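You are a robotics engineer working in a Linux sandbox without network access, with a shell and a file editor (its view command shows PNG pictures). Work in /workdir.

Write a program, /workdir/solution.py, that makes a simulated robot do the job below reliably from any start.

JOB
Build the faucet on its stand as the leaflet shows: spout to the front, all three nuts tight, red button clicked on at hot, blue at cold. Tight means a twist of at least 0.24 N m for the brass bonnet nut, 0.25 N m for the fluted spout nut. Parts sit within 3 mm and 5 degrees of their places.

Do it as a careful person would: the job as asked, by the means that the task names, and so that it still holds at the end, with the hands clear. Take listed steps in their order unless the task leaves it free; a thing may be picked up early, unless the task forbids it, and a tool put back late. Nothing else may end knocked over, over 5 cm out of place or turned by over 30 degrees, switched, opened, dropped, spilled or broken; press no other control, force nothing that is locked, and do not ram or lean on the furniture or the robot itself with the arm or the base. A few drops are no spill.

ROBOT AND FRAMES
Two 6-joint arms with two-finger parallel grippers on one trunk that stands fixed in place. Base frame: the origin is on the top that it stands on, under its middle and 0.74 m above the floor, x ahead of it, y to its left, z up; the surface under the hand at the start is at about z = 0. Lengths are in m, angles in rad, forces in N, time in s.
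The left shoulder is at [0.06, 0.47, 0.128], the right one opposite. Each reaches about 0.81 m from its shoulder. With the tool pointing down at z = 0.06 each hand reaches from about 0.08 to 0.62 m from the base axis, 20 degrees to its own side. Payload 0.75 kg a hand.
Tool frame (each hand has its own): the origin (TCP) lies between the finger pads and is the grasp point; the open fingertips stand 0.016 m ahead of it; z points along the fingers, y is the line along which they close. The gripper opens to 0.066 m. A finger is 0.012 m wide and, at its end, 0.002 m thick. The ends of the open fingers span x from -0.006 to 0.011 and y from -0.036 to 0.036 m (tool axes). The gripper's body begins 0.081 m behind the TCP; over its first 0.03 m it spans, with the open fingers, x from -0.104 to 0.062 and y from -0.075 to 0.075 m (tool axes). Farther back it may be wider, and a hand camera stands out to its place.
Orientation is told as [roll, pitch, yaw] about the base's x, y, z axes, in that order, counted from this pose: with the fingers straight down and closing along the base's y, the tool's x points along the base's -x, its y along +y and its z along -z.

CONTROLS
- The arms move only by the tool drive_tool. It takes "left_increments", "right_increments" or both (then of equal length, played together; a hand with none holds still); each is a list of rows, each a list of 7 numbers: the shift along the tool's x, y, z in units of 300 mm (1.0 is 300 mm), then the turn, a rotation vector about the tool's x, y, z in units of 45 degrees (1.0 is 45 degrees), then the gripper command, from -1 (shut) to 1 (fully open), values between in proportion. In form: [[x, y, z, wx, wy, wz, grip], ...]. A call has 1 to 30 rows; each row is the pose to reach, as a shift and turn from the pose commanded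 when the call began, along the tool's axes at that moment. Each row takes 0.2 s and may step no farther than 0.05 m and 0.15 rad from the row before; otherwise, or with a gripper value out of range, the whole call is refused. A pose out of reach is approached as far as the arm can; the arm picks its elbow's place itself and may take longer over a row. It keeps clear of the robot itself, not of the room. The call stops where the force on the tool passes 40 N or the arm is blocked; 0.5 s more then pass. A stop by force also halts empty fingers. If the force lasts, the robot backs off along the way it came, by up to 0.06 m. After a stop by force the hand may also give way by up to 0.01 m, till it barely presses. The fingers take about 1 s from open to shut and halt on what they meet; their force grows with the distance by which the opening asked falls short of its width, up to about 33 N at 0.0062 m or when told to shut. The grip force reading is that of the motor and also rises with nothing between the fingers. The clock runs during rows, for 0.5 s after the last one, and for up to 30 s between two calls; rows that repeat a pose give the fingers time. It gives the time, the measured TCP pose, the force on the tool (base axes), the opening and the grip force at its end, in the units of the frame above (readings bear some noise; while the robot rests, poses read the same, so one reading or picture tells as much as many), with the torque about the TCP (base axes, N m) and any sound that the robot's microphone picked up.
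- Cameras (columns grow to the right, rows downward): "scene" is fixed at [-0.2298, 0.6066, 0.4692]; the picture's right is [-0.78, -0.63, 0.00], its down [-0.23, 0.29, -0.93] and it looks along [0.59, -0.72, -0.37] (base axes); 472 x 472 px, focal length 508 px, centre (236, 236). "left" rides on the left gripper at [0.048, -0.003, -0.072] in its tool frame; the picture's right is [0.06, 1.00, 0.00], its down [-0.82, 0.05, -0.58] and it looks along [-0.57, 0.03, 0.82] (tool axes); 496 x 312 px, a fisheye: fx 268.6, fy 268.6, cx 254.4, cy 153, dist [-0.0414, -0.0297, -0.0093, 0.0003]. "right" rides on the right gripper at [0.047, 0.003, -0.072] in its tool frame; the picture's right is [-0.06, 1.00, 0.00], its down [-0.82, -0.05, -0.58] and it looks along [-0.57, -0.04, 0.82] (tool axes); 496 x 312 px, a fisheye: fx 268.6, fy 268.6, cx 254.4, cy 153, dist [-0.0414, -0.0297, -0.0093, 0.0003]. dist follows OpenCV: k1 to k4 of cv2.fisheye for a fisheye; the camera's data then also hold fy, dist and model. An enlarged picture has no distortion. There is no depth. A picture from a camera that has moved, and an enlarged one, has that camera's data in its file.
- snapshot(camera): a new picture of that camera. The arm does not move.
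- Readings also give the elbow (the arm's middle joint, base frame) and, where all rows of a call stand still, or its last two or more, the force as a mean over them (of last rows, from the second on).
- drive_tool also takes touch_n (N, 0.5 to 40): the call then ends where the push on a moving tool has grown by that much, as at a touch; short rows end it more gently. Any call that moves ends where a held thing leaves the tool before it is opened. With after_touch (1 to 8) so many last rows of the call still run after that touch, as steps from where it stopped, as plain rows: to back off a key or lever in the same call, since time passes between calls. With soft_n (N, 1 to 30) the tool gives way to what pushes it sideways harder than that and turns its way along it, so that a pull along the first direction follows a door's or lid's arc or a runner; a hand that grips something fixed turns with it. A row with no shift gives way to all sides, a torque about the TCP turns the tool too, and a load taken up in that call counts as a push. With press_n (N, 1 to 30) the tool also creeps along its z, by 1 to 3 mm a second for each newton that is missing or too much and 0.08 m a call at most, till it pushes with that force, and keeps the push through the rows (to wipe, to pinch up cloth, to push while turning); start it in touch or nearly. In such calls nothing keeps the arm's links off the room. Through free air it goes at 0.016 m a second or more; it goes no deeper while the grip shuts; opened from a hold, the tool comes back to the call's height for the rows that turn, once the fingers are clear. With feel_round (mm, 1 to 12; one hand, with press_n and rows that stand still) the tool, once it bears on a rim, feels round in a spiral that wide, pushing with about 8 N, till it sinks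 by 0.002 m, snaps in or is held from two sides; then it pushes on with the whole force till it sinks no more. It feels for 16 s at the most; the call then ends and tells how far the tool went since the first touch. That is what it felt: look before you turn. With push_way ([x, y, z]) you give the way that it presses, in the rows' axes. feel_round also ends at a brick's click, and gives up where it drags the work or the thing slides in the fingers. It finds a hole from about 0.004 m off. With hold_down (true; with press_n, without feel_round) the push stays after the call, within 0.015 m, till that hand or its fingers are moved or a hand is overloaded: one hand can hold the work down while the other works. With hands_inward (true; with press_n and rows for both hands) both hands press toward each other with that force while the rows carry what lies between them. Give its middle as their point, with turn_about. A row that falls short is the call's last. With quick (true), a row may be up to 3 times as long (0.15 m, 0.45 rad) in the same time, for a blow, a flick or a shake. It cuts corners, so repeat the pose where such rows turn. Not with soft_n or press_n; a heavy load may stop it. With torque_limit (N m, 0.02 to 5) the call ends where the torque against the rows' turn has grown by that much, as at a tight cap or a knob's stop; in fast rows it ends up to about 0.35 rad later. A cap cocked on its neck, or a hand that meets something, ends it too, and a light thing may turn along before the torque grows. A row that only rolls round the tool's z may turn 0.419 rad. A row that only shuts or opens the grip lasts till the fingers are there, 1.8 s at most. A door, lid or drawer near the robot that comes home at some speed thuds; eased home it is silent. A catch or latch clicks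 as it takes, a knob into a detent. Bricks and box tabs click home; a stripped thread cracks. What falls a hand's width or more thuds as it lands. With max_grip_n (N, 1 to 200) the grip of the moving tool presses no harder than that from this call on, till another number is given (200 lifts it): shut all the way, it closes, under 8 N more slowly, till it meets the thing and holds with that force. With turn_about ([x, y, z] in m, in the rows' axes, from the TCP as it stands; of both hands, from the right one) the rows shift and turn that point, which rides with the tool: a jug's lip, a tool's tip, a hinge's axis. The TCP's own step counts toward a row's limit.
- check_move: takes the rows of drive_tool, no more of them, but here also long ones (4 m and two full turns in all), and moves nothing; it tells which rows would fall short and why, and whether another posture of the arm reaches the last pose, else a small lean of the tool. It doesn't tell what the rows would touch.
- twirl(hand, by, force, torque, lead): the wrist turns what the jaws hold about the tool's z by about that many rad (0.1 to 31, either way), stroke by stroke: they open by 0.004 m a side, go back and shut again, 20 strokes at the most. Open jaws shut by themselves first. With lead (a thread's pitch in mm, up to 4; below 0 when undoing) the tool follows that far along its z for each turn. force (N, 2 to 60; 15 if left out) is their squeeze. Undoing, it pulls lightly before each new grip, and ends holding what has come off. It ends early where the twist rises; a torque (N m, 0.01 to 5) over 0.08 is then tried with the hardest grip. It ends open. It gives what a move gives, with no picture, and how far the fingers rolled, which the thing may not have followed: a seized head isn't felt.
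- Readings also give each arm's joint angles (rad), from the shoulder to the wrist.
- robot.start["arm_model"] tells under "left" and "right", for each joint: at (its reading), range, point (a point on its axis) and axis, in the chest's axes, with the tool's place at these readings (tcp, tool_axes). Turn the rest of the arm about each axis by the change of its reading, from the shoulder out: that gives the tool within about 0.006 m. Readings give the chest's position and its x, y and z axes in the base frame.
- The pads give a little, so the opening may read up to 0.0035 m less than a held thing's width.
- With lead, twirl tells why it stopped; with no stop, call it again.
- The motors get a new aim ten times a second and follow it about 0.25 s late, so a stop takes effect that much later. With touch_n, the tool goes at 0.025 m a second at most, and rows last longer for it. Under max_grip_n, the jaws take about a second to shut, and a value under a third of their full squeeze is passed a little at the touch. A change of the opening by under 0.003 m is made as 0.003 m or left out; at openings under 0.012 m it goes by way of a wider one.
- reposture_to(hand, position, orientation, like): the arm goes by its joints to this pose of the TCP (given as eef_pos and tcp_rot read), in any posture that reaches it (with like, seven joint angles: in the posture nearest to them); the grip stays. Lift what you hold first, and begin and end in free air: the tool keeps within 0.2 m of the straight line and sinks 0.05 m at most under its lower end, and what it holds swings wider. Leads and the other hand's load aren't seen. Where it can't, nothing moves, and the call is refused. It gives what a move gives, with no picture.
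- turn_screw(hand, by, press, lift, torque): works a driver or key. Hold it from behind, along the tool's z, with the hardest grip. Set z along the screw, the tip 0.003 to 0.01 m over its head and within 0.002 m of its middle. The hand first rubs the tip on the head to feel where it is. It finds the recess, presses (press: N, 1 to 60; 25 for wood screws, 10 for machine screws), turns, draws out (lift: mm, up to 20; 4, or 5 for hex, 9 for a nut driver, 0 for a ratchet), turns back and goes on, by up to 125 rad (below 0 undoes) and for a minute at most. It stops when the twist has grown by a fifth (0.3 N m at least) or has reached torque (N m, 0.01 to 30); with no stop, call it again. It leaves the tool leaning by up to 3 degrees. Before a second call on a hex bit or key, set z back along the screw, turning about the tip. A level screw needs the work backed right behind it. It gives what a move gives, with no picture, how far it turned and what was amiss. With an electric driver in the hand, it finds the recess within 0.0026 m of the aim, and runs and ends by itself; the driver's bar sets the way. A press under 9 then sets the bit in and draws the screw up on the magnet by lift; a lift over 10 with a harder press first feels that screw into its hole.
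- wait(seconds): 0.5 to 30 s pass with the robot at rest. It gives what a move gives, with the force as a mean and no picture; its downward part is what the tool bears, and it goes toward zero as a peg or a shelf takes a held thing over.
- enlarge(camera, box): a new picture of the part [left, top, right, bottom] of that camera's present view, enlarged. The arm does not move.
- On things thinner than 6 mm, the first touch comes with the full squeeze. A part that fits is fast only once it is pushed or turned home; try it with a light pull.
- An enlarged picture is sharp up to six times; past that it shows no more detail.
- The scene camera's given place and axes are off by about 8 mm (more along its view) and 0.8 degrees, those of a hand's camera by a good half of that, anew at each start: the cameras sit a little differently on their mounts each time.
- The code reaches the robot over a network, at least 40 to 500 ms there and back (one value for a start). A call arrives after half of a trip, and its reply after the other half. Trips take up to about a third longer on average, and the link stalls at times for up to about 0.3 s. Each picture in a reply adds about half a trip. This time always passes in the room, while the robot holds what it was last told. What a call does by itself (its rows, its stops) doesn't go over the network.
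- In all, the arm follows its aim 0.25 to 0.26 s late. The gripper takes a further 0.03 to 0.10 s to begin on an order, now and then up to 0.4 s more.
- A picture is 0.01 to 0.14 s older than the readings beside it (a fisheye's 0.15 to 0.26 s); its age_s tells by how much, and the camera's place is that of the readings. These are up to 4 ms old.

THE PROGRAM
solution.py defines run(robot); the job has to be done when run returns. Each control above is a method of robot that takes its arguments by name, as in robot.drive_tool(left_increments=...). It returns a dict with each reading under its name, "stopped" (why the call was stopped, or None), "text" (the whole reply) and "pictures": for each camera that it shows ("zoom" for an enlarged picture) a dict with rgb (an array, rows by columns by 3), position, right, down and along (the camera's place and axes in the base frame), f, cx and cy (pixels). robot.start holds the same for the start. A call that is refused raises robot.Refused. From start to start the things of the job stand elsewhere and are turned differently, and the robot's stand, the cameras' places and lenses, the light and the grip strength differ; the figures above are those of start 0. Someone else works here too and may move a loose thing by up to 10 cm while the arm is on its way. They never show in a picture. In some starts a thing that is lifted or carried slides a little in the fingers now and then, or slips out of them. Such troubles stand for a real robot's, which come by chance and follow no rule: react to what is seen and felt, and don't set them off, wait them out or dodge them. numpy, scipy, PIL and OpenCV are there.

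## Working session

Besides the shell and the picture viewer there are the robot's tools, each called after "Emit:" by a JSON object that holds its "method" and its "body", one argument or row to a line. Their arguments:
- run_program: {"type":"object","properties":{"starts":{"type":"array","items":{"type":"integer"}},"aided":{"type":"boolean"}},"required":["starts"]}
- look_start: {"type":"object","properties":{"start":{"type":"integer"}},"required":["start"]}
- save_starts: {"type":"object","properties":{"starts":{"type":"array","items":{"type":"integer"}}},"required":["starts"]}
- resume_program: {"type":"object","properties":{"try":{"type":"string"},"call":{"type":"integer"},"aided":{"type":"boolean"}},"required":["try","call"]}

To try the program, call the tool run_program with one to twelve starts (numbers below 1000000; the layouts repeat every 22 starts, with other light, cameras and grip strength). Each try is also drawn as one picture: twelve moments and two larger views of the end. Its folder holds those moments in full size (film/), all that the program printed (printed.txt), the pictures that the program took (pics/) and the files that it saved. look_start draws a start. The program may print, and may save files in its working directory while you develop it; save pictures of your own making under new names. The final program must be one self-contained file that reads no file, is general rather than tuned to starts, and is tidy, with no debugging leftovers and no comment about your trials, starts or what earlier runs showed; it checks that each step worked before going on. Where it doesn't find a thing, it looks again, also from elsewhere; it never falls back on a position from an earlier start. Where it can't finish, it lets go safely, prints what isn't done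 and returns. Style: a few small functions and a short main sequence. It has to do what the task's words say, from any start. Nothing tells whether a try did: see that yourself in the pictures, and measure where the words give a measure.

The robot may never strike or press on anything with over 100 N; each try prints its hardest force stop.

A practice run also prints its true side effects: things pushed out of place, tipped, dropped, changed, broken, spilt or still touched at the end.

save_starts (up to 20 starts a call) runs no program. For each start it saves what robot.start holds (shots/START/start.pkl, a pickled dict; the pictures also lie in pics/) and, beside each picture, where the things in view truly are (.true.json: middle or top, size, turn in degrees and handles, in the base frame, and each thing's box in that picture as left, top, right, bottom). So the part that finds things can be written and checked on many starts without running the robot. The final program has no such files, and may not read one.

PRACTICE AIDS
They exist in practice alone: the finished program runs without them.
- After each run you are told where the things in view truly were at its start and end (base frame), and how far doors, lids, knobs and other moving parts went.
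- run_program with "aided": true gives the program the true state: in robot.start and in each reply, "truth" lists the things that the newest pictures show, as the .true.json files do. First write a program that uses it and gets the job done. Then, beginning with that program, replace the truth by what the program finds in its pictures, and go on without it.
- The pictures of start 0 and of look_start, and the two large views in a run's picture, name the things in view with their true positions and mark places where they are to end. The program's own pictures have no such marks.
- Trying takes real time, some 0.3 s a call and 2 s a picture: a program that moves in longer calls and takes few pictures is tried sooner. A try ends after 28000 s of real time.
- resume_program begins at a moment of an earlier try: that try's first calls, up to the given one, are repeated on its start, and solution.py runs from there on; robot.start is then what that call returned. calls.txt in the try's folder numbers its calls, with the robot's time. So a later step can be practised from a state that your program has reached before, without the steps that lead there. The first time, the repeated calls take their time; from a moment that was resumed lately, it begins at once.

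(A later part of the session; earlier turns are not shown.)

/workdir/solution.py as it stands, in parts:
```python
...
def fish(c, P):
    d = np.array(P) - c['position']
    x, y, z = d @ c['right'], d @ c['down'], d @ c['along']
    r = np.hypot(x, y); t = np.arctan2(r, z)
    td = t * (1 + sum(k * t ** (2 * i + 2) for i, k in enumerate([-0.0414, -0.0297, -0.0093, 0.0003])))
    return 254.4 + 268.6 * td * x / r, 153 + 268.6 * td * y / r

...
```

```bash
cd /workdir; df -h . | tail -1; du -sh runs; mkdir -p src; cat > src/a_geometry.py <<'EOF'
import cv2
import numpy as np
from scipy.ndimage import gaussian_filter1d
from scipy.spatial.transform import Rotation

cv2.setNumThreads(1)
MM = 0.001
UP = np.array([0.0, 0.0, 1.0])


class Trouble(Exception):
    """A step did not work out."""


# ---------------------------------------------------------------- poses

def turn(vector):
    return cv2.Rodrigues(np.asarray(vector, float))[0]


def pose(position=(0, 0, 0), rotation=np.eye(3)):
    matrix = np.eye(4)
    matrix[:3, :3], matrix[:3, 3] = rotation, position
    return matrix


def nudged(matrix, step):
    """The pose shifted by step[:3] and turned by step[3:] about its own origin."""
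    return pose(matrix[:3, 3] + step[:3], turn(step[3:]) @ matrix[:3, :3])


def gap(a, b):
    """The step that nudges pose a into pose b."""
    return np.r_[b[:3, 3] - a[:3, 3], Rotation.from_matrix(b[:3, :3] @ a[:3, :3].T).as_rotvec()]


def raised(matrix, height):
    return pose(matrix[:3, 3] + height * UP, matrix[:3, :3])


def placed(matrix, points):
    return points @ matrix[:3, :3].T + matrix[:3, 3]


def pointing(yaw, lean=0.0):
    """Tool axes with the camera facing along yaw and the fingers leaning out that way."""
    return turn(yaw * UP) @ turn([0, -lean, 0]) @ np.diag([-1.0, 1.0, -1.0])


def unit(vectors):
    return vectors / (np.linalg.norm(vectors, axis=-1, keepdims=True) + 1e-12)


def slopes(function, size, step=1e-5):
    """Value and Jacobian of a vector function at zero."""
    value = function(np.zeros(size))
    return value, np.stack([(function(e * step) - value) / step for e in np.eye(size)], -1)


# ---------------------------------------------------------------- pictures

def camera_pose(picture):
    axes = np.array([picture['right'], picture['down'], picture['along']]).T
    return pose(picture['position'], Rotation.from_matrix(axes).as_matrix())


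class View:
    """An undistorted picture with its camera's pose in the kit's frame."""

    def __init__(self, picture, camera, fingers=()):
        self.rgb = picture['rgb'].astype(np.float32)
        self.f, self.centre = picture['f'], np.array([picture['cx'], picture['cy']]) - 0.5
        self.camera = camera
        self.clear = np.zeros(self.rgb.shape[:2], np.uint8)
        self.clear[3:-3, 3:-3] = 1
        for corners in fingers:
            hull = cv2.convexHull(self.pixels(corners, np.eye(4)).round().astype(np.int32))
            cv2.fillConvexPoly(self.clear, hull, 0)

    @property
    def eye(self):
        return self.camera[:3, 3]

    def pixels(self, points, camera=None):
        camera = self.camera if camera is None else camera
        local = (points - camera[:3, 3]) @ camera[:3, :3]
        return np.clip(self.centre + self.f * local[..., :2] / np.maximum(local[..., 2:], 1e-4), -2e4, 2e4)

    def colours(self, pixels):
        return cv2.remap(self.rgb, pixels.astype(np.float32), None, cv2.INTER_LINEAR, borderMode=cv2.BORDER_REPLICATE)

    def shows(self, pixels):
        x, y = np.clip(pixels.round().astype(int), 0, np.array(self.clear.shape[::-1]) - 1).T
        return self.clear[y, x].T > 0

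    def edges(self, points, along, tint, reach):
        """Near each point of an outline, the strongest edge across it: place, normal and strength.

        The outline runs anticlockwise round what it bounds; tint weighs the colours so that this is
        the brighter side, or is zero where any change of colour will do.
        """
        at = self.pixels(points)
        run = unit(self.pixels(points + 1e-5 * along) - at)
        normal = np.c_[-run[:, 1], run[:, 0]]
        offsets = np.arange(-np.ceil(reach.max()) - 2, np.ceil(reach.max()) + 2.1, 0.5)
        across = at[:, None] + offsets[:, None] * normal[:, None]
        change = -2 * gaussian_filter1d(self.colours(across), 1.6, axis=1, order=1)
        score = np.where(tint.any(1)[:, None], (change * tint[:, None]).sum(2), np.linalg.norm(change, axis=2))
        peaks = (score >= np.roll(score, 1, 1)) & (score > np.roll(score, -1, 1)) & (abs(offsets) <= reach[:, None])
        merit = np.where(peaks & self.shows(across), score * np.exp(-(offsets / reach[:, None]) ** 2), 0)
        best, rows = np.clip(merit.argmax(1), 1, len(offsets) - 2), np.arange(len(at))
        before, peak, after = (score[rows, best + k] for k in (-1, 0, 1))
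        offset = offsets[best] + np.clip(0.25 * (before - after) / np.minimum(before - 2 * peak + after, -1e-6), -0.5, 0.5)
        return at + offset[:, None] * normal, normal, np.where(merit[rows, best] > 0, peak, 0)


def robust_step(misses, jacobian, weights, scale, prior, moved):
    """The step that brings an outline onto its edges, and the information that these give."""
    step = np.zeros(len(prior))
    for _ in range(8):
        trust = weights / (1 + ((misses + jacobian @ step) / scale) ** 2) ** 2
        information = (jacobian.T * trust) @ jacobian
        step = -np.linalg.solve(information + prior, (jacobian.T * trust) @ misses + prior @ moved)
    return step, information


# ---------------------------------------------------------------- the board and the stand
# The kit's frame: origin on the bench under the middle of the stand, x to the back, y toward HOT.

BOARD_TOP, STAND_TOP = 12 * MM, 42.5 * MM
BOARD = np.array([-87.4, 177.3, -350, 350]) * MM
STAND = np.array([-55.05, 55.05, -150.1, 150.1]) * MM
STAND_BEVEL = 2.5 * MM
LABELS = ((np.array([-51.7, -33.3, 76.5, 126.8]) * MM, STAND_TOP, (1, -1, 0)),
          (np.array([-51.7, -33.3, -126.8, -76.5]) * MM, STAND_TOP, (-1, 0, 1)),
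          (np.array([-87.3, -63.5, -325.5, -205.2]) * MM, BOARD_TOP, (-0.3, 0.3, 1)))


def sides(rectangle, height):
    """Points, direction and outward normal of each side of a level rectangle."""
    x0, x1, y0, y1 = rectangle
    corners = np.array([[x0, y0, height], [x1, y0, height], [x1, y1, height], [x0, y1, height]])
    for a, b in zip(corners, np.roll(corners, -1, 0)):
        count = int(np.linalg.norm(b - a) / (4 * MM))
        yield a + (np.arange(count)[:, None] + 0.5) / count * (b - a), unit(b - a), np.cross(unit(b - a), UP)


def kit_outline(eye):
    """The edges of board, stand and labels as seen from the eye: points, directions and tints."""
    lines = []
    for points, along, out in sides(BOARD, BOARD_TOP):
        lines.append((points * [1, 1, (eye - points[0]) @ out < 0], along, (1, 0, -1)))
    for points, along, out in sides(STAND, STAND_TOP):
        beyond, above = (eye - points[0]) @ out, eye[2] - STAND_TOP
        if beyond < 0:
            lines.append((points + STAND_BEVEL * (unit(out * above - UP * beyond) - out - UP), along, (-1, 0, 1)))
    lines += [(points, along, tint) for rectangle, height, tint in LABELS for points, along, _ in sides(rectangle, height)]
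    return [np.vstack([np.broadcast_to(line[k], line[0].shape) for line in lines]).astype(float) for k in range(3)]


def fit_camera(view, doubt):
    """Moves the view's camera onto the kit's edges; gives the information won and the share that fits."""
    first, prior = view.camera, np.linalg.inv(doubt)
    for narrowing in (1, 1, 0.6, 0.35, 0.2, 0.1, 0.05, 0):
        points, along, tint = kit_outline(view.eye)
        seen = view.shows(view.pixels(points))
        if seen.sum() < 30:
            return np.zeros((6, 6)), 0
        points, along, tint = points[seen], along[seen], tint[seen]
        at, jacobian = slopes(lambda step: view.pixels(points, nudged(view.camera, step)), 6)
        spread = np.sqrt(np.einsum('nij,jk,nik->n', jacobian, doubt, jacobian))
        reach = 2 + np.minimum(3 * spread, 45) * narrowing
        found, normal, strength = view.edges(points, along, tint, reach)
        misses, jacobian = ((at - found) * normal).sum(1), np.einsum('ni,nij->nj', normal, jacobian)
        step, information = robust_step(misses, jacobian, (strength > 7) * 3.0, reach / 3, prior, gap(first, view.camera))
        view.camera = nudged(view.camera, step)
    return information, np.mean((strength > 7) & (abs(misses) < 0.8))


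def overhead(view, xs, ys, height):
    """The picture laid out on a level plane, and where it shows that plane."""
    pixels = view.pixels(np.stack(np.broadcast_arrays(xs[:, None], ys[None], height), -1))
    return view.colours(pixels), view.shows(pixels)


def find_kit(view):
    """The kit's rough pose in the frame of the view's camera pose, by the look of the stand; or None."""
    cell = 4 * MM
    xs, ys = np.arange(0, 0.7, cell), np.arange(-0.5, 0.5, cell)
    rgb, shown = overhead(view, xs, ys, STAND_TOP)
    chroma = np.dstack([rgb[..., 0] - rgb[..., 2], rgb[..., 0] - rgb[..., 1]]) / (rgb.sum(2, keepdims=True) + 30)
    chroma = (chroma * shown[..., None]).astype(np.float32)
    grid = np.stack(np.meshgrid(*[np.arange(-45, 46) * cell] * 2, indexing='ij'), -1)
    best = (0.45, None)
    for yaw in np.radians(np.arange(-180, 180, 4)):
        x, y = (grid @ turn(yaw * UP)[:2, :2]).transpose(2, 0, 1)
        pattern = np.zeros((*x.shape, 2), np.float32)
        for (x0, x1, y0, y1), colour in ((BOARD * 2, (-0.15, -0.08)), (BOARD, (0.2, 0.08)), (STAND, (0, 0)),
                                         (LABELS[0][0], (0.3, 0.3)), (LABELS[1][0], (-0.3, -0.1))):
            pattern[(x0 < x) & (x < x1) & (y0 < y) & (y < y1)] = colour
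        _, score, _, (column, row) = cv2.minMaxLoc(cv2.matchTemplate(chroma, pattern, cv2.TM_CCOEFF_NORMED))
        if score > best[0]:
            best = (score, pose((xs[row + 45], ys[column + 45], 0), turn(yaw * UP)))
    return best[1]
EOF
cat > src/b_hand.py <<'EOF'


# ---------------------------------------------------------------- the arms

JOINTS = [0, 1, 3, 4, 5, 6]
OPEN = 66 * MM
TIP = 16 * MM
STIFFNESS = np.array([180, 120, 200, 90, 75, 14.0])
# One finger as two convex pieces, from its pad's face outward (tool axes).
FINGER = np.array([[[-7, -0.5, 17], [7, -0.5, 17], [-7, 4, 17], [7, 4, 17],
                    [-14, -0.5, -40], [14, -0.5, -40], [-14, 26, -30], [14, 26, -30]],
                   [[-14, 10, -20], [15, 10, -20], [-14, 30, -22], [15, 30, -22],
                    [-14, -0.5, -58], [14, -0.5, -58], [-14, 55, -50], [18, 55, -45]]]) * MM


class Chain:
    """An arm's kinematics as the motors tell them, in the base frame."""

    def __init__(self, start, side):
        model, chest = start['arm_model'][side], pose(start['chest position'], np.array(start['chest axes']).T)
        self.zero, self.range = np.array(model['at'])[JOINTS], np.array(model['range'])[JOINTS]
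        self.points = placed(chest, np.array(model['point'])[JOINTS])
        self.axes = unit(np.array(model['axis'])[JOINTS] @ chest[:3, :3].T)
        self.tool = chest @ pose(model['tcp'], Rotation.from_matrix(np.array(model['tool_axes']).T).as_matrix())

    def forward(self, angles):
        """The tool's pose and the Jacobian."""
        moved, points, axes = np.eye(4), [], []
        for point, axis, angle in zip(self.points, self.axes, angles - self.zero):
            points.append(placed(moved, point))
            axes.append(moved[:3, :3] @ axis)
            rotation = turn(axis * angle)
            moved = moved @ pose(point - rotation @ point, rotation)
        tool = moved @ self.tool
        return tool, np.vstack([np.cross(axes, tool[:3, 3] - np.array(points)).T, np.transpose(axes)])

    def inverse(self, goal, angles, forward=None):
        """Joint angles for a pose, or None where it is out of reach."""
        for _ in range(40):
            tool, jacobian = (forward or self.forward)(angles)
            miss = gap(tool, goal)
            if abs(miss).max() < 2e-5:
                return angles
            step = np.linalg.solve(jacobian.T @ jacobian + 1e-6 * np.eye(6), jacobian.T @ miss)
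            angles = np.clip(angles + step * min(1, 0.4 / abs(step).max()), *self.range.T)
        return None


class Hand:
    """An arm with its gripper and camera. It works in the kit's frame and learns its own errors.

    The errors are: joint offsets (0-5), sag (6-7), the camera's mount (8-13), the base's place (14-17)
    and a rest (18-23) that holds only near where it was seen.
    """

    REST = np.array([0.7, 0.7, 0.7, 2, 2, 1.5]) * MM

    def __init__(self, robot, side):
        self.robot, self.side, self.chain = robot, side, Chain(robot.start, side)
        self.mount = np.linalg.inv(self.chain.tool) @ camera_pose(robot.start['pictures'][side])
        self.lens = robot.start['pictures'][side]
        self.kit = np.eye(4)
        self.errors = np.zeros(24)
        self.doubt = np.diag(np.r_[0.03, 0.015, 0.015, 0.05, 0.02, 0.05, 0.03, 0.03, [0.004] * 3, [0.006] * 3,
                                   0.015, 0.015, 0.002, 0.04, self.REST] ** 2)
        self.angles = self.order = self.chain.zero
        self.play = np.array([[-4, -20, -9, -2, -4, -4], [4, 12, 6, 2, 4, 4]]) * MM
        self.opening = OPEN
        self.note(robot.start)

    # ---- where the hand is

    def true_forward(self, angles, errors=None):
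        errors = self.errors if errors is None else errors
        forearm = 0.3 * np.cos(angles[1] + angles[2] - 1.37)
        sag = np.array([0, errors[6] * (0.306 * np.sin(angles[1] + 0.196) + forearm - 0.45), errors[7] * (forearm - 0.3), 0, 0, 0])
        tool, jacobian = self.chain.forward(angles + errors[:6] + sag)
        base = pose(errors[14:17], turn(errors[17] * UP)) @ np.linalg.inv(self.kit)
        return nudged(base @ tool, errors[18:]), np.kron(np.eye(2), base[:3, :3]) @ jacobian

    def camera(self, errors=None):
        errors = self.errors if errors is None else errors
        return self.true_forward(self.angles, errors)[0] @ nudged(self.mount, errors[8:14])

    @property
    def tool(self):
        return self.true_forward(self.angles)[0]

    def angles_for(self, goal, near=None):
        return self.chain.inverse(goal, self.angles if near is None else near, self.true_forward)

    def note(self, reply):
        """Takes in the readings of a reply."""
        self.reply, side = reply, self.side
        self.width, self.force = reply[side + '_width'], np.array(reply[side + '_wrist_force'])
        rotation = Rotation.from_euler('xyz', reply[side + '_tcp_rot']).as_matrix() @ pointing(0)
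        self.arrive(pose(reply[side + '_eef_pos'], rotation), np.array(reply[side + '_joint angles'])[JOINTS])

    def arrive(self, tool, near):
        """Follows the hand to a read pose; the farther it went, the less of the local rest holds."""
        angles = self.chain.inverse(tool, near)
        angles = near if angles is None else angles
        keep = np.ones(24)
        keep[18:] = np.exp(-np.linalg.norm((angles - self.angles) * [1, 1, 0.6, 1, 0.6, 0.3]) / 0.6)
        self.errors = self.errors * keep
        self.doubt = self.doubt * np.outer(keep, keep) + np.diag(np.r_[np.zeros(18), self.REST ** 2] * (1 - keep ** 2))
        self.angles = angles

    # ---- seeing

    def fingers(self):
        """The fingers' pieces in the camera's frame."""
        to_camera = np.linalg.inv(nudged(self.mount, self.errors[8:14]))
        return [placed(to_camera, (piece + [0, self.width / 2, 0]) * [1, sign, 1]) for piece in FINGER for sign in (1, -1)]

    def picture(self, box):
        picture = self.robot.enlarge(camera=self.side, box=[float(edge) for edge in box])['pictures']['zoom']
        self.arrive(camera_pose(picture) @ np.linalg.inv(self.mount), self.angles)
        return View(picture, self.camera(), self.fingers())

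    def close_up(self, point, radius):
        """An enlarged picture of a ball round the point."""
        camera, lens = self.camera(), self.lens
        local = (point - camera[:3, 3]) @ camera[:3, :3]
        matrix = np.array([[lens['f'], 0, lens['cx']], [0, lens['fy'], lens['cy']], [0, 0, 1]])
        middle = cv2.fisheye.projectPoints(local[None, None], np.zeros(3), np.zeros(3), matrix, np.array(lens['dist']))[0][0, 0]
        half, size = lens['f'] * radius / np.linalg.norm(local), np.array(lens['rgb'].shape[1::-1])
        middle = np.clip(middle, 5, size - 5)
        return self.picture([*np.maximum(middle - half, 0), *np.minimum(middle + half, size)])

    def locate(self, view=None):
        """Finds where the hand truly is from the kit's edges in a wide picture, which it returns."""
        view = view or self.picture([60, 0, 450, 220])
        expected = self.camera()
        _, jacobian = slopes(lambda step: gap(expected, self.camera(self.errors + step)), 24)
        doubt = jacobian @ self.doubt @ jacobian.T + np.diag([0.2 * MM] * 3 + [0.001] * 3) ** 2
        for widening in (1, 9, 50):
            view.camera = expected
            information, share = fit_camera(view, doubt * widening)
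            if share > 0.4:
                break
        view.share = share
        if share <= 0.4:
            view.camera = expected
            return view
        self.doubt[18:, 18:] += np.diag([0.2 * MM] * 3 + [0.001] * 3) ** 2 * widening
        doubt = jacobian @ self.doubt @ jacobian.T
        gain = self.doubt @ jacobian.T @ np.linalg.inv(doubt)
        self.innov = gap(expected, view.camera)
        self.errors = self.errors + gain @ gap(expected, view.camera)
        self.doubt = self.doubt - gain @ (doubt - np.linalg.inv(np.linalg.inv(doubt) + information)) @ gain.T
        for _ in range(2):
            self.errors = self.errors + gain @ gap(self.camera(), view.camera)
        return view

    # ---- moving

    def send(self, orders, **options):
        """Drives through joint orders, and learns each joint's play from where it comes to rest."""
        for first in range(0, len(orders), 30):
            start, before, batch = self.chain.forward(self.order)[0], self.angles, orders[first:first + 30]
            steps = [gap(np.eye(4), np.linalg.inv(start) @ self.chain.forward(order)[0]) for order in batch]
            rows = [[*map(float, step / ([0.3] * 3 + [np.pi / 4] * 3)), 2 * self.opening / OPEN - 1] for step in steps]
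            self.note(self.robot.drive_tool(**{self.side + '_increments': rows}, **options))
            self.order = batch[-1]
            if self.reply['stopped']:
                self.guess_order()
                return False
        return True

    def guess_order(self):
        """After a call that chose its own end: the pose now commanded, told by the motors' pull."""
        tool, jacobian = self.chain.forward(self.angles)
        moment = self.reply[self.side + '_moment'] - np.cross(0.2 * tool[:3, 2], self.force)
        self.order = self.angles - jacobian.T @ np.r_[self.force, moment] / STIFFNESS

    def follow(self, path, rest=1, **options):
        """Goes through joint angles, leading each joint by its play in the way that it turns."""
        orders, last, lead = [], self.angles, self.order - self.angles
        way = np.zeros(6)
        for angles in path:
            turning = abs(angles - last) > 3e-4
            way = np.where(turning, np.sign(angles - last), way)
            lead = np.where(turning, np.where(way > 0, self.play[1], self.play[0]), lead)
            last = np.where(turning, angles, last)
            orders.append(np.clip(last + lead, *self.chain.range.T))
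        done = self.send(orders + orders[-1:] * rest, **options)
        return done, way

    def learn_play(self, way):
        lead = self.order - self.angles
        self.play = np.where([way < 0, way > 0], lead, self.play)

    def move(self, goal, pace=30 * MM, rest=1, **options):
        """Goes to the pose in a straight line; tells whether the call ran to its end."""
        start, angles, path = self.tool, self.angles, []
        step = gap(start, goal)
        count = int(max(np.linalg.norm(step[:3]) / pace, np.linalg.norm(step[3:]) / 0.11)) + 1
        for k in range(count):
            angles = self.angles_for(nudged(start, step * (k + 1) / count), angles)
            if angles is None:
                raise Trouble('a place is out of reach')
            path.append(angles)
        done, way = self.follow(path, rest, **options)
        if done:
            self.learn_play(way)
        return done

    def settle(self, goal, within=0.3 * MM, tries=5):
        """Works the last miss out, mostly with the wrist, whose joints stick least."""
        weights = 1 / np.array([0.1 * MM, 0.1 * MM, 0.5 * MM, 0.004, 0.004, 0.002])
        for n in range(tries):
            tool, jacobian = self.true_forward(self.angles)
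            miss = gap(tool, goal)
            if np.hypot(*miss[:2]) < within and abs(miss[2]) < 3 * within and abs(miss[3:]).max() < 30 * within:
                return n
            jacobian = jacobian * weights[:, None]
            step = np.linalg.solve(jacobian.T @ jacobian + np.diag([500, 1000, 600, 100, 100, 100]) ** 2, jacobian.T @ (miss * weights))
            self.learn_play(self.follow([self.angles + step])[1])
        return tries

    def jaws(self, opening, force=200):
        self.opening = opening
        return self.send([self.order], max_grip_n=force)
EOF
cat > mk.sh <<'EOF'
#!/bin/bash
# usage: mk.sh experiment.py
cd /workdir; cat src/[a-z]_*.py > lib.py; cat lib.py dev.py "$@" > solution.py; python3 -m py_compile solution.py
EOF
chmod +x mk.sh; cat > dev.py <<'EOF'


# ---- development aids
import pickle, time
np.set_printoptions(precision=2, suppress=True, linewidth=200)
_LOG = open('dev.log', 'w') if __name__ != 'lib' else None
def log(*a):
    print(*a, file=_LOG, flush=True)
_N = [0]
def keep(view, tag, **kw):
    _N[0] += 1
    name = 'k%03d_%s' % (_N[0], tag)
    cv2.imwrite(name + '.png', view.rgb[..., ::-1].astype(np.uint8))
    pickle.dump(dict(f=view.f, centre=view.centre, camera=view.camera, clear=np.packbits(view.clear), **kw), open(name + '.pkl', 'wb'))
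    return name
def mm(step):
    return np.r_[step[:3] * 1000, np.degrees(step[3:])]
EOF
cat > e1.py <<'EOF'

def run(robot):
    L, R = Hand(robot, 'left'), Hand(robot, 'right')
    L.move(pose([0.22, 0.33, 0.27], pointing(-0.5)))
    R.move(pose([0.33, -0.15, 0.28], pointing(0)))
    v = R.picture([20, 0, 490, 200])
    kit = find_kit(v)
    log('kit', kit[:3, 3], np.arctan2(kit[1, 0], kit[0, 0]))
    L.kit = R.kit = kit
    rng = np.random.default_rng(1)
    for h, sg in ((R, -1), (L, 1)):
        if h is L:
            L.errors[14:18] = R.errors[14:18]
        for y, z, yaw in ((0.07, 0.24, 0), (0.15, 0.22, 0.7), (0.28, 0.2, 1.5), (0.25, 0.16, -0.5), (0.2, 0.15, 0.3), (0.3, 0.13, 1.2), (0.12, 0.15, 0.8), (0.2, 0.13, 0.0)):
            if h is L: y = max(y, 0.22)
            goal = pose([0.02, sg * y, z], pointing(-sg * yaw))
            h.move(goal)
            m = gap(h.tool, goal)
            v = h.locate()
            log(h.side, 'miss', mm(m), 'share %.2f' % v.share, 'innov', mm(h.innov), 'dq', np.degrees(h.errors[:6]), 'sag', h.errors[6:8], 'cam', mm(h.errors[8:14]), h.errors[14:18] * 1000)
            keep(v, 'loc', width=h.width, tool=h.tool)
        for k in range(12):
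            goal = pose([rng.uniform(-0.02, 0.05), sg * rng.uniform(0.15, 0.3), rng.uniform(0.12, 0.16)], pointing(-sg * rng.uniform(0, 1.2)))
            h.move(goal); m = gap(h.tool, goal)
            v = h.locate(); i1 = h.innov
            n = h.settle(goal); m2 = gap(h.tool, goal)
            v = h.locate(); i2 = h.innov
            goal = raised(goal, -0.02)
            h.move(goal, pace=5 * MM); m3 = gap(h.tool, goal)
            log('miss', mm(m)[:3], 'innov', mm(i1), 'n', n, mm(m2), 'innov', mm(i2)[:3], 'down', mm(m3)[:3], (h.play * 1000).round().astype(int).ravel())
        for w in (66, 40, 20):
            h.jaws(w * MM)
            keep(h.picture([150, 50, 360, 260]), 'fing', width=h.width, tool=h.tool, mount=h.mount, errors=h.errors)
        h.jaws(OPEN)
        h.move(pose([-0.05, sg * 0.35, 0.27], pointing(-sg * 0.5)))
EOF
./mk.sh e1.py
```

```text
/dev/vda        252G  1.9G   80G   3% /
461M	runs
```

Emit:
{"method": "run_program", "body": {
  "starts": [19,9]
}}

```text
start 19: the program ran to its end; ended at 284 s after 258 calls; force stops 0; side effects: none; picture: runs/008_start19/film.png
truly, at the start (base frame, m): chrome deck plate middle [0.409, -0.08, 0.019], turned -90.0 degrees; valve cartridge middle [0.246, 0.115, 0.047], turned -90.0 degrees; fiber gasket middle [0.246, 0.172, 0.022], turned -90.0 degrees; chrome dome middle [0.301, 0.144, 0.031], turned -14.0 degrees; cross handle middle [0.329, 0.218, 0.022], turned -90.0 degrees; spout seal ring middle [0.44, -0.325, 0.022], turned -90.0 degrees; valve cartridge middle [0.246, -0.275, 0.047], turned -90.0 degrees; fiber gasket middle [0.246, -0.332, 0.022], turned -90.0 degrees; chrome dome middle [0.316, -0.288, 0.031], turned -90.0 degrees; cross handle middle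 [0.308, -0.406, 0.022], turned 97.0 degrees; spout seal ring middle [0.44, -0.395, 0.022], turned -90.0 degrees; swing spout middle [0.439, 0.169, 0.045], turned -180.0 degrees; spray diverter middle [0.384, -0.33, 0.03], turned -90.0 degrees; brass bonnet nut middle [0.252, 0.235, 0.023], turned -90.0 degrees; red index button middle [0.382, 0.185, 0.019], turned -90.0 degrees; brass bonnet nut middle [0.236, -0.379, 0.023], turned 15.0 degrees
truly, at the end (base frame, m): chrome deck plate middle [0.409, -0.08, 0.019], turned -90.0 degrees; valve cartridge middle [0.246, 0.115, 0.047], turned -90.0 degrees; fiber gasket middle [0.246, 0.172, 0.022], turned -90.0 degrees; chrome dome middle [0.301, 0.144, 0.031], turned -14.0 degrees; cross handle middle [0.329, 0.218, 0.022], turned -90.0 degrees; spout seal ring middle [0.44, -0.325, 0.022], turned -90.0 degrees; valve cartridge middle [0.246, -0.275, 0.047], turned -90.0 degrees; fiber gasket middle [0.246, -0.332, 0.022], turned -90.0 degrees; chrome dome middle [0.316, -0.288, 0.031], turned -90.0 degrees; cross handle middle [0.308, -0.406, 0.022], turned 97.0 degrees; spout seal ring middle [0.44, -0.395, 0.022], turned -90.0 degrees; swing spout middle [0.439, 0.169, 0.045], turned -180.0 degrees; spray diverter middle [0.384, -0.33, 0.03], turned -90.0 degrees; brass bonnet nut middle [0.252, 0.235, 0.023], turned -90.0 degrees; red index button middle [0.382, 0.185, 0.019], turned -90.0 degrees; brass bonnet nut middle [0.236, -0.379, 0.023], turned 15.0 degrees

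start 9: the program ran to its end; ended at 281 s after 261 calls; force stops 0; side effects: none; picture: runs/008_start9/film.png
truly, at the start (base frame, m): chrome deck plate middle [0.509, -0.08, 0.019], turned -90.0 degrees; valve cartridge middle [0.346, 0.115, 0.047], turned -90.0 degrees; fiber gasket middle [0.346, 0.172, 0.022], turned -90.0 degrees; chrome dome middle [0.416, 0.128, 0.031], turned -90.0 degrees; cross handle middle [0.429, 0.218, 0.022], turned -90.0 degrees; spout seal ring middle [0.54, -0.325, 0.022], turned -90.0 degrees; valve cartridge middle [0.346, -0.275, 0.047], turned -90.0 degrees; fiber gasket middle [0.346, -0.332, 0.022], turned -90.0 degrees; chrome dome middle [0.416, -0.288, 0.031], turned -90.0 degrees; cross handle middle [0.444, -0.387, 0.022], turned -170.0 degrees; spout seal ring middle [0.54, -0.395, 0.022], turned -90.0 degrees; swing spout middle [0.539, 0.169, 0.045], turned -180.0 degrees; spray diverter middle [0.484, -0.33, 0.03], turned -90.0 degrees; brass bonnet nut middle [0.352, 0.235, 0.023], turned -90.0 degrees; red index button middle [0.482, 0.185, 0.019], turned -90.0 degrees; brass bonnet nut middle [0.352, -0.395, 0.023], turned -90.0 degrees
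truly, at the end (base frame, m): chrome deck plate middle [0.509, -0.08, 0.019], turned -90.0 degrees; valve cartridge middle [0.346, 0.115, 0.047], turned -90.0 degrees; fiber gasket middle [0.346, 0.172, 0.022], turned -90.0 degrees; chrome dome middle [0.416, 0.128, 0.031], turned -90.0 degrees; cross handle middle [0.429, 0.218, 0.022], turned -90.0 degrees; spout seal ring middle [0.54, -0.325, 0.022], turned -90.0 degrees; valve cartridge middle [0.346, -0.275, 0.047], turned -90.0 degrees; fiber gasket middle [0.346, -0.332, 0.022], turned -90.0 degrees; chrome dome middle [0.416, -0.288, 0.031], turned -90.0 degrees; cross handle middle [0.444, -0.387, 0.022], turned -170.0 degrees; spout seal ring middle [0.54, -0.395, 0.022], turned -90.0 degrees; swing spout middle [0.539, 0.169, 0.045], turned -180.0 degrees; spray diverter middle [0.484, -0.33, 0.03], turned -90.0 degrees; brass bonnet nut middle [0.352, 0.235, 0.023], turned -90.0 degrees; red index button middle [0.482, 0.185, 0.019], turned -90.0 degrees; brass bonnet nut middle [0.352, -0.395, 0.023], turned -90.0 degrees
```

```bash
cd /workdir; cat runs/008_start19/dev.log; head -9 runs/008_start9/dev.log
```

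```text
kit [ 0.3 -0.1  0. ] 0.0
right miss [-1.7   1.    4.    0.4  -0.4  -0.12] share 0.92 innov [  9.87 -21.68   1.94   3.03   1.29  -0.87] dq [-1.48 -0.23 -0.16  2.92 -0.88 -0.3 ] sag [0. 0.] cam [-0.39 -1.39  1.43 -0.11 -0.01  0.  ] [  5.38 -19.64  -0.36   2.43]
right miss [ 0.51 -0.64 -2.74 -0.43  0.4   0.18] share 0.90 innov [ 1.99 -3.76 -0.11  0.13  0.05 -0.01] dq [-1.43 -0.17 -0.14  3.03 -0.89  0.57] sag [ 0. -0.] cam [ 4.69 -1.13  1.11 -0.11 -0.12  0.02] [  9.77 -20.85  -0.3   16.85]
right miss [ 1.25 -0.76 -2.49 -0.2   0.16  0.06] share 0.82 innov [-1.86  2.26 -0.62 -0.11 -0.12 -0.15] dq [-1.68 -0.51  0.18  2.98 -0.9  -0.19] sag [ 0.01 -0.  ] cam [ 4.79 -2.76  1.73 -0.12 -0.05  0.01] [ 10.32 -16.55  -0.51   6.78]
right miss [-0.42 -1.46  0.08 -0.49  0.15 -0.17] share 0.91 innov [ 1.56 -2.22  0.19  0.17  0.13  0.1 ] dq [-1.5  -0.41  0.28  3.02 -1.17  0.26] sag [ 0. -0.] cam [ 3.32 -2.26  0.64 -0.11  0.04  0.02] [  9.12 -19.17  -0.3   12.24]
right miss [-0.35  0.59 -0.41  0.05 -0.12 -0.08] share 0.94 innov [ 0.03 -0.23 -0.09  0.04  0.03  0.03] dq [-1.48 -0.42  0.32  3.02 -1.19  0.27] sag [ 0.01 -0.  ] cam [ 3.36 -2.28  0.59 -0.12  0.03  0.02] [  9.28 -19.2   -0.27  12.25]
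right miss [ 0.14 -0.32  0.05  0.01 -0.09  0.19] share 0.67 innov [-0.   -0.04  0.17  0.01  0.06 -0.02] dq [-1.49 -0.39  0.31  3.02 -1.19  0.26] sag [ 0.01 -0.01] cam [ 3.38 -2.3   0.45 -0.13  0.02  0.02] [  9.18 -19.21  -0.24  12.19]
right miss [-0.34 -0.73  0.87  0.17  0.38 -0.03] share 0.87 innov [ 0.4  -0.46 -0.13  0.04 -0.03 -0.01] dq [-1.52 -0.43  0.35  3.02 -1.19  0.2 ] sag [ 0.01 -0.01] cam [ 3.45 -2.35  0.52 -0.14  0.02  0.02] [  9.45 -18.99  -0.23  11.64]
right miss [-1.99  1.18  1.05  0.39  0.07 -0.32] share 0.91 innov [0.35 0.08 0.15 0.   0.12 0.23] dq [-1.55 -0.44  0.31  3.02 -1.16  0.16] sag [ 0.   -0.01] cam [ 3.46 -2.27  0.6  -0.13  0.03  0.02] [  9.32 -18.88  -0.26  12.09]
miss [ 1.19 -1.07 -0.47] innov [ 0.11 -0.19  0.31  0.04  0.13 -0.1 ] n 5 [-0.13  0.41 -0.12 -0.14  0.42  0.04] innov [-0.1   0.08 -0.1 ] down [-0.6  -0.88 -0.6 ] [  2 -16  -5  -7   2  -1   3  13   3  -1   1   8]
miss [-0.34  0.94  0.86] innov [ 0.03 -0.21 -0.3   0.01 -0.16  0.08] n 5 [ 0.43 -0.23  0.33 -0.02 -0.08 -0.46] innov [-0.36 -0.21  0.31] down [ 0.29 -0.33 -0.46] [  1 -15  -8  -7  -5   8   7  15   7  -4   4  12]
miss [ 0.2  -1.95  0.25] innov [ 0.06 -0.02 -0.02  0.06  0.04 -0.01] n 5 [ 0.01  0.28  0.53  0.46 -0.11  0.11] innov [ 0.   -0.08  0.12] down [-0.99 -0.67 -2.4 ] [ -2 -17  -2  -2 -11  -2   1   9  12   1  -2   3]
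miss [-0.13  1.21  2.63] innov [-0.19  0.06  0.05  0.05 -0.    0.04] n 5 [-0.22  0.16 -0.28 -0.22  0.36 -0.11] innov [ 0.06 -0.23 -0.44] down [ 0.01  0.01 -1.33] [  4 -16  -6 -10   0   6   4  16   4  -2   8  11]
miss [0.84 0.92 1.16] innov [-0.1   0.12  0.23 -0.01 -0.02  0.01] n 5 [ 0.   -0.86 -0.39  0.14  0.24 -0.06] innov [-0.31 -0.29  0.08] down [-1.   -1.26 -1.68] [ -4 -14  -4  -7  -1  -5   3  18   1  -1   4   9]
miss [0.49 1.02 2.37] innov [ 0.15  0.37  0.11  0.02 -0.05 -0.02] n 5 [-1.37 -0.23 -0.5   0.15  0.13  0.36] innov [-0.05 -0.01 -0.18] down [-0.91 -1.52 -0.19] [ -1 -20  -9  -3  -3  -4   1   8   8  -1   6  -1]
miss [ 2.43 -0.06  1.63] innov [ 0.56 -0.43  0.42  0.15  0.16  0.03] n 5 [ 0.28  0.34 -0.12 -0.31  0.52 -0.08] innov [ 0.02 -0.18 -0.09] down [-0.74 -1.18 -2.16] [ -1 -18 -11 -13   5   0   5  15   1  -1   9   9]
miss [-0.42  0.53 -0.42] innov [-0.24 -0.11 -0.55  0.02 -0.08  0.03] n 5 [ 0.57  0.24 -0.21  0.02 -0.04 -0.01] innov [-0.26 -0.07 -0.15] down [-1.87 -0.41 -1.79] [  4 -15  -9  -7  -2   1   5  12   6  -3   8   5]
miss [-0.22 -0.93  0.15] innov [-0.01  0.23  0.21 -0.08  0.02 -0.05] n 5 [ 0.69  0.11 -0.27  0.43 -0.48 -0.11] innov [-0.06 -0.03  0.26] down [-1.63  0.47 -1.38] [  2 -15  -4  -6  -3   5   2  10   8  -3   7   4]
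miss [1.71 1.88 1.44] innov [-0.05  0.04 -0.29 -0.03  0.01  0.04] n 5 [-0.29 -0.61 -0.49 -0.33  0.32 -0.09] innov [0.02 0.01 0.19] down [-0.38 -0.15 -2.47] [  2 -12  -7  -6   1   2   1  18   3  -5   5   7]
miss [-0.01 -0.68  1.8 ] innov [-0.15 -0.11 -0.23  0.07  0.11  0.02] n 5 [-0.03 -0.29  0.16  0.16 -0.66 -0.04] innov [ 0.29 -0.42  0.17] down [-0.63  0.9  -1.92] [  0 -17  -1 -10  -9   4   5   9  10  -4   5   5]
miss [1.66 0.87 1.66] innov [-0.18 -0.11  0.17 -0.01 -0.01 -0.01] n 5 [-1.07 -1.18  0.99 -0.19 -0.07  0.07] innov [ 0.15  0.02 -0.09] down [ 1.07  0.84 -0.57] [  0 -19  -9  -5  -2   2   4   7   7  -5   9   0]
left miss [-0.05  0.06 -0.99  0.29 -0.06 -0.15] share 0.92 innov [ 5.25 -3.81  4.52 -3.1   1.69  2.78] dq [-0.98 -0.21 -0.32  3.2  -0.78  1.61] sag [0. 0.] cam [-0.4  -0.03  0.46  0.08  0.   -0.02] [ 15.12 -19.39  -0.62  20.23]
left miss [-1.87  2.85  1.73 -0.19  0.21 -0.41] share 0.92 innov [-0.92  1.27  0.5   0.09  0.07  0.02] dq [-1.1  -0.23 -0.3   3.08 -0.71  1.56] sag [0. 0.] cam [ 0.92 -1.86  0.28  0.2   0.07 -0.01] [ 15.41 -18.44  -0.58  19.11]
left miss [ 3.15  2.18  5.09 -0.63 -0.39  0.63] share 0.82 innov [-0.45  0.09  0.3   0.13 -0.16 -0.05] dq [-1.03 -0.19 -0.35  2.97 -0.79  1.59] sag [0.01 0.  ] cam [ 0.63 -2.14  0.19  0.2   0.19 -0.01] [ 15.2  -17.71  -0.54  19.49]
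left miss [-0.81  0.04 -0.81  0.22 -0.1   0.03] share 0.89 innov [ 0.9   0.09  0.21 -0.03 -0.04  0.01] dq [-0.94 -0.25 -0.44  2.96 -0.64  1.86] sag [0.01 0.01] cam [ 0.35 -2.48  0.88  0.22  0.2  -0.01] [ 15.22 -17.14  -0.7   16.48]
left miss [ 0.28  1.01 -0.03 -0.1   0.16  0.26] share 0.87 innov [-0.56  0.35  0.51  0.01  0.07  0.04] dq [-0.76 -0.34 -0.27  2.97 -0.71  2.24] sag [0.01 0.  ] cam [ 0.38 -2.61  0.56  0.23  0.2  -0.01] [ 15.63 -16.48  -0.63  13.11]
left miss [-1.19  0.42  0.95 -0.08 -0.02  0.15] share 0.78 innov [ 0.97 -0.   -0.05 -0.04  0.12 -0.04] dq [-0.68 -0.34 -0.31  2.98 -0.62  2.52] sag [0.01 0.  ] cam [ 0.42 -2.49  0.82  0.26  0.17 -0.02] [ 15.29 -16.25  -0.66   9.23]
left miss [-0.18 -0.35 -0.71  0.06 -0.11 -0.31] share 0.91 innov [-0.02  0.04 -0.19  0.08  0.07 -0.05] dq [-0.63 -0.35 -0.28  2.98 -0.6   2.6 ] sag [0.01 0.  ] cam [ 0.39 -2.49  0.89  0.26  0.17 -0.02] [ 15.48 -16.16  -0.67   8.51]
left miss [ 1.07  0.16 -0.01 -0.11  0.06  0.33] share 0.86 innov [-0.16  0.03  0.04 -0.03 -0.03 -0.01] dq [-0.63 -0.36 -0.26  2.97 -0.62  2.6 ] sag [0.01 0.01] cam [ 0.41 -2.45  0.83  0.27  0.18 -0.02] [ 15.51 -16.21  -0.66   8.55]
miss [-1.07  1.06 -1.1 ] innov [0.57 0.11 0.24 0.04 0.11 0.02] n 5 [-0.56 -0.53  0.36  0.03  0.19  0.02] innov [ 0.05 -0.14 -0.06] down [-0.47 -0.14 -0.82] [ -2 -18  -4  -4  -4  -1   3  15   5  -1   3   4]
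miss [ 0.61 -1.71  1.12] innov [-0.37  0.25  0.14  0.09 -0.05 -0.03] n 1 [-0.14  0.18 -0.23  0.49  0.39 -0.21] innov [-0.07 -0.33 -0.25] down [ 1.41 -1.44  0.12] [  0 -13 -12  -4   4  -4   3  21  -2  -1   1   1]
miss [-1.36  1.74  2.73] innov [ 0.4  -0.27  0.42 -0.06  0.04  0.1 ] n 5 [ 0.3   0.03 -0.03 -0.56 -0.58 -0.04] innov [-0.09  0.09  0.1 ] down [-0.51  1.14 -2.04] [  0 -18  -9  -6   0   2   3  14   1  -1   6   5]
miss [ 1.5  -2.55 -1.52] innov [-0.25  0.1  -0.75  0.03 -0.02 -0.  ] n 5 [-0.87  0.88 -0.45  0.26  0.03 -0.19] innov [0.06 0.02 0.42] down [-0.61 -0.01 -0.43] [ -1 -19  -9  -2 -10   1   3  11   9  -3   6   3]
miss [-1.01  1.17  5.26] innov [ 0.06  0.4   0.11 -0.03  0.06  0.01] n 4 [-0.05 -0.17  0.78 -0.11 -0.05  0.14] innov [-0.06  0.03  0.01] down [ 0.17  0.86 -0.38] [ -1 -24  -6   0  -5  -2   1   9  10  -2   3   7]
miss [ 2.06 -2.15 -1.38] innov [ 0.2  -0.08  0.25 -0.    0.04  0.01] n 5 [ 0.64 -0.51  0.91  0.62  0.35  0.13] innov [ 0.13 -0.06 -0.13] down [-0.27  1.52 -2.07] [  1 -10  -7 -10  -4  -1   5  17   3  -5   3   7]
miss [ 0.48 -2.25  1.14] innov [ 0.21  0.05 -0.32  0.01  0.04  0.01] n 5 [-0.66  0.17  0.29 -0.64 -0.36 -0.07] innov [ 0.11 -0.14  0.15] down [-0.42 -0.18 -1.73] [  0 -14   1  -5 -12   1   5   8  14  -1  -2   2]
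miss [ 1.37 -0.14  5.03] innov [-0.24  0.08 -0.02 -0.06 -0.03 -0.04] n 5 [ 0.43 -0.78  0.37 -0.02  0.05 -0.05] innov [-0.13  0.44 -0.45] down [-0.61  1.07 -3.58] [  3 -18 -11  -4  -3   4   4  17   2  -1   7   4]
miss [ 0.18 -0.01 -0.07] innov [ 0.1  -0.04  0.18 -0.06 -0.02  0.04] n 1 [ 0.05  0.27 -0.23 -0.19 -0.12 -0.22] innov [-0.07 -0.13 -0.17] down [ 0.06  0.67 -0.6 ] [  2 -18  -8  -5  -3   2   4  15   4  -1   1   3]
miss [-0.43 -0.26  1.9 ] innov [ 0.04  0.09  0.19  0.02  0.04 -0.01] n 5 [-0.    0.13  0.57 -0.52 -0.23 -0.15] innov [ 0.2  -0.18  0.16] down [-0.63  1.78  1.72] [  0 -22   2  -6  -2  -2   5   9   5  -3  -1   0]
miss [-0.53  0.29  1.54] innov [-0.28 -0.38  0.09 -0.02 -0.09 -0.01] n 5 [ 0.14 -0.68  0.08 -0.18  0.09  0.03] innov [-0.12  0.13 -0.14] down [ 0.34  0.48 -1.94] [ -3 -24   0  -3 -12  -2   4  11  10   3   2   0]
miss [ 2.27 -2.07  1.6 ] innov [-0.13  0.13 -0.36 -0.02 -0.01  0.2 ] n 5 [-0.16  0.04  4.09  0.21  0.18 -0.02] innov [-0.09  0.2   0.27] down [ 0.05  0.26 -2.4 ] [ -2 -25 -16   1  -3   0   3  14   5   2   4   1]
kit [ 0.39 -0.09  0.  ] 0.06981317007977318
right miss [-2.41 -0.57  0.5  -0.17 -0.06  0.1 ] share 0.98 innov [  0.75 -10.82   4.2    1.93   0.43   1.7 ] dq [-0.43 -0.3  -0.2   1.8  -0.27 -1.11] sag [-0.  0.] cam [-0.03 -0.66 -0.14 -0.04 -0.01 -0.01] [ 0.41 -9.24  0.03 11.  ]
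right miss [-1.11 -0.47  4.21  0.17 -0.23 -0.09] share 0.93 innov [ 1.94 -1.21 -0.45  0.22 -0.33 -0.04] dq [-0.32 -0.34 -0.19  2.16 -0.43 -0.34] sag [0. 0.] cam [ 1.99 -1.59  0.19  0.32 -0.11  0.01] [  2.47 -10.11  -0.04  21.64]
right miss [ 0.8   0.03 -1.29 -0.22  0.38  0.22] share 0.86 innov [ 2.78 -3.78  0.04 -0.05 -0.02  0.09] dq [ 0.05 -0.1  -0.52  2.13 -0.38  1.59] sag [-0.  0.] cam [ 1.38  2.57  0.05  0.3  -0.08  0.01] [  0.96 -17.8   -0.06  49.76]
right miss [ 0.45 -1.59 -6.33 -0.57  0.32 -0.17] share 0.97 innov [ 2.46 -0.42 -0.9  -0.06  0.14  0.07] dq [ 0.06 -0.12 -0.62  2.15 -0.26  2.08] sag [-0.01 -0.  ] cam [ 0.48  3.77  0.69  0.36 -0.07  0.  ] [ -0.06 -19.17  -0.2   58.25]
right miss [ 3.26  2.16  3.29  0.32 -0.32  0.06] share 0.98 innov [-0.27 -0.07  0.18  0.07 -0.    0.04] dq [ 0.13 -0.13 -0.53  2.15 -0.32  2.14] sag [-0.01 -0.  ] cam [ 0.46  3.85  0.46  0.35 -0.09  0.  ] [  0.15 -19.63  -0.13  58.49]
right miss [ 1.94 -0.35  2.41  0.12 -0.57 -0.13] share 0.79 innov [-0.46 -0.06  0.21 -0.03  0.03  0.02] dq [ 0.11 -0.1  -0.52  2.14 -0.36  2.08] sag [-0.01 -0.01] cam [ 0.43  3.89  0.16  0.34 -0.09  0.  ] [ -0.01 -19.61  -0.03  57.74]
right miss [ 0.37 -0.94  1.27  0.14  0.14  0.09] share 0.89 innov [ 0.21 -0.35 -0.02  0.12 -0.01  0.03] dq [ 0.09 -0.12 -0.51  2.16 -0.37  2.03] sag [-0.01 -0.01] cam [ 0.46  3.85  0.25  0.33 -0.09  0.  ] [  0.1  -19.52  -0.04  57.34]
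right miss [-1.01  0.85  0.23  0.25 -0.17 -0.05] share 0.95 innov [ 0.47  0.18 -0.09 -0.07  0.08  0.13] dq [ 0.1  -0.12 -0.57  2.15 -0.3   2.03] sag [-0.01 -0.01] cam [ 0.44  3.98  0.46  0.35 -0.09  0.  ] [  0.18 -19.62  -0.11  57.5 ]
```

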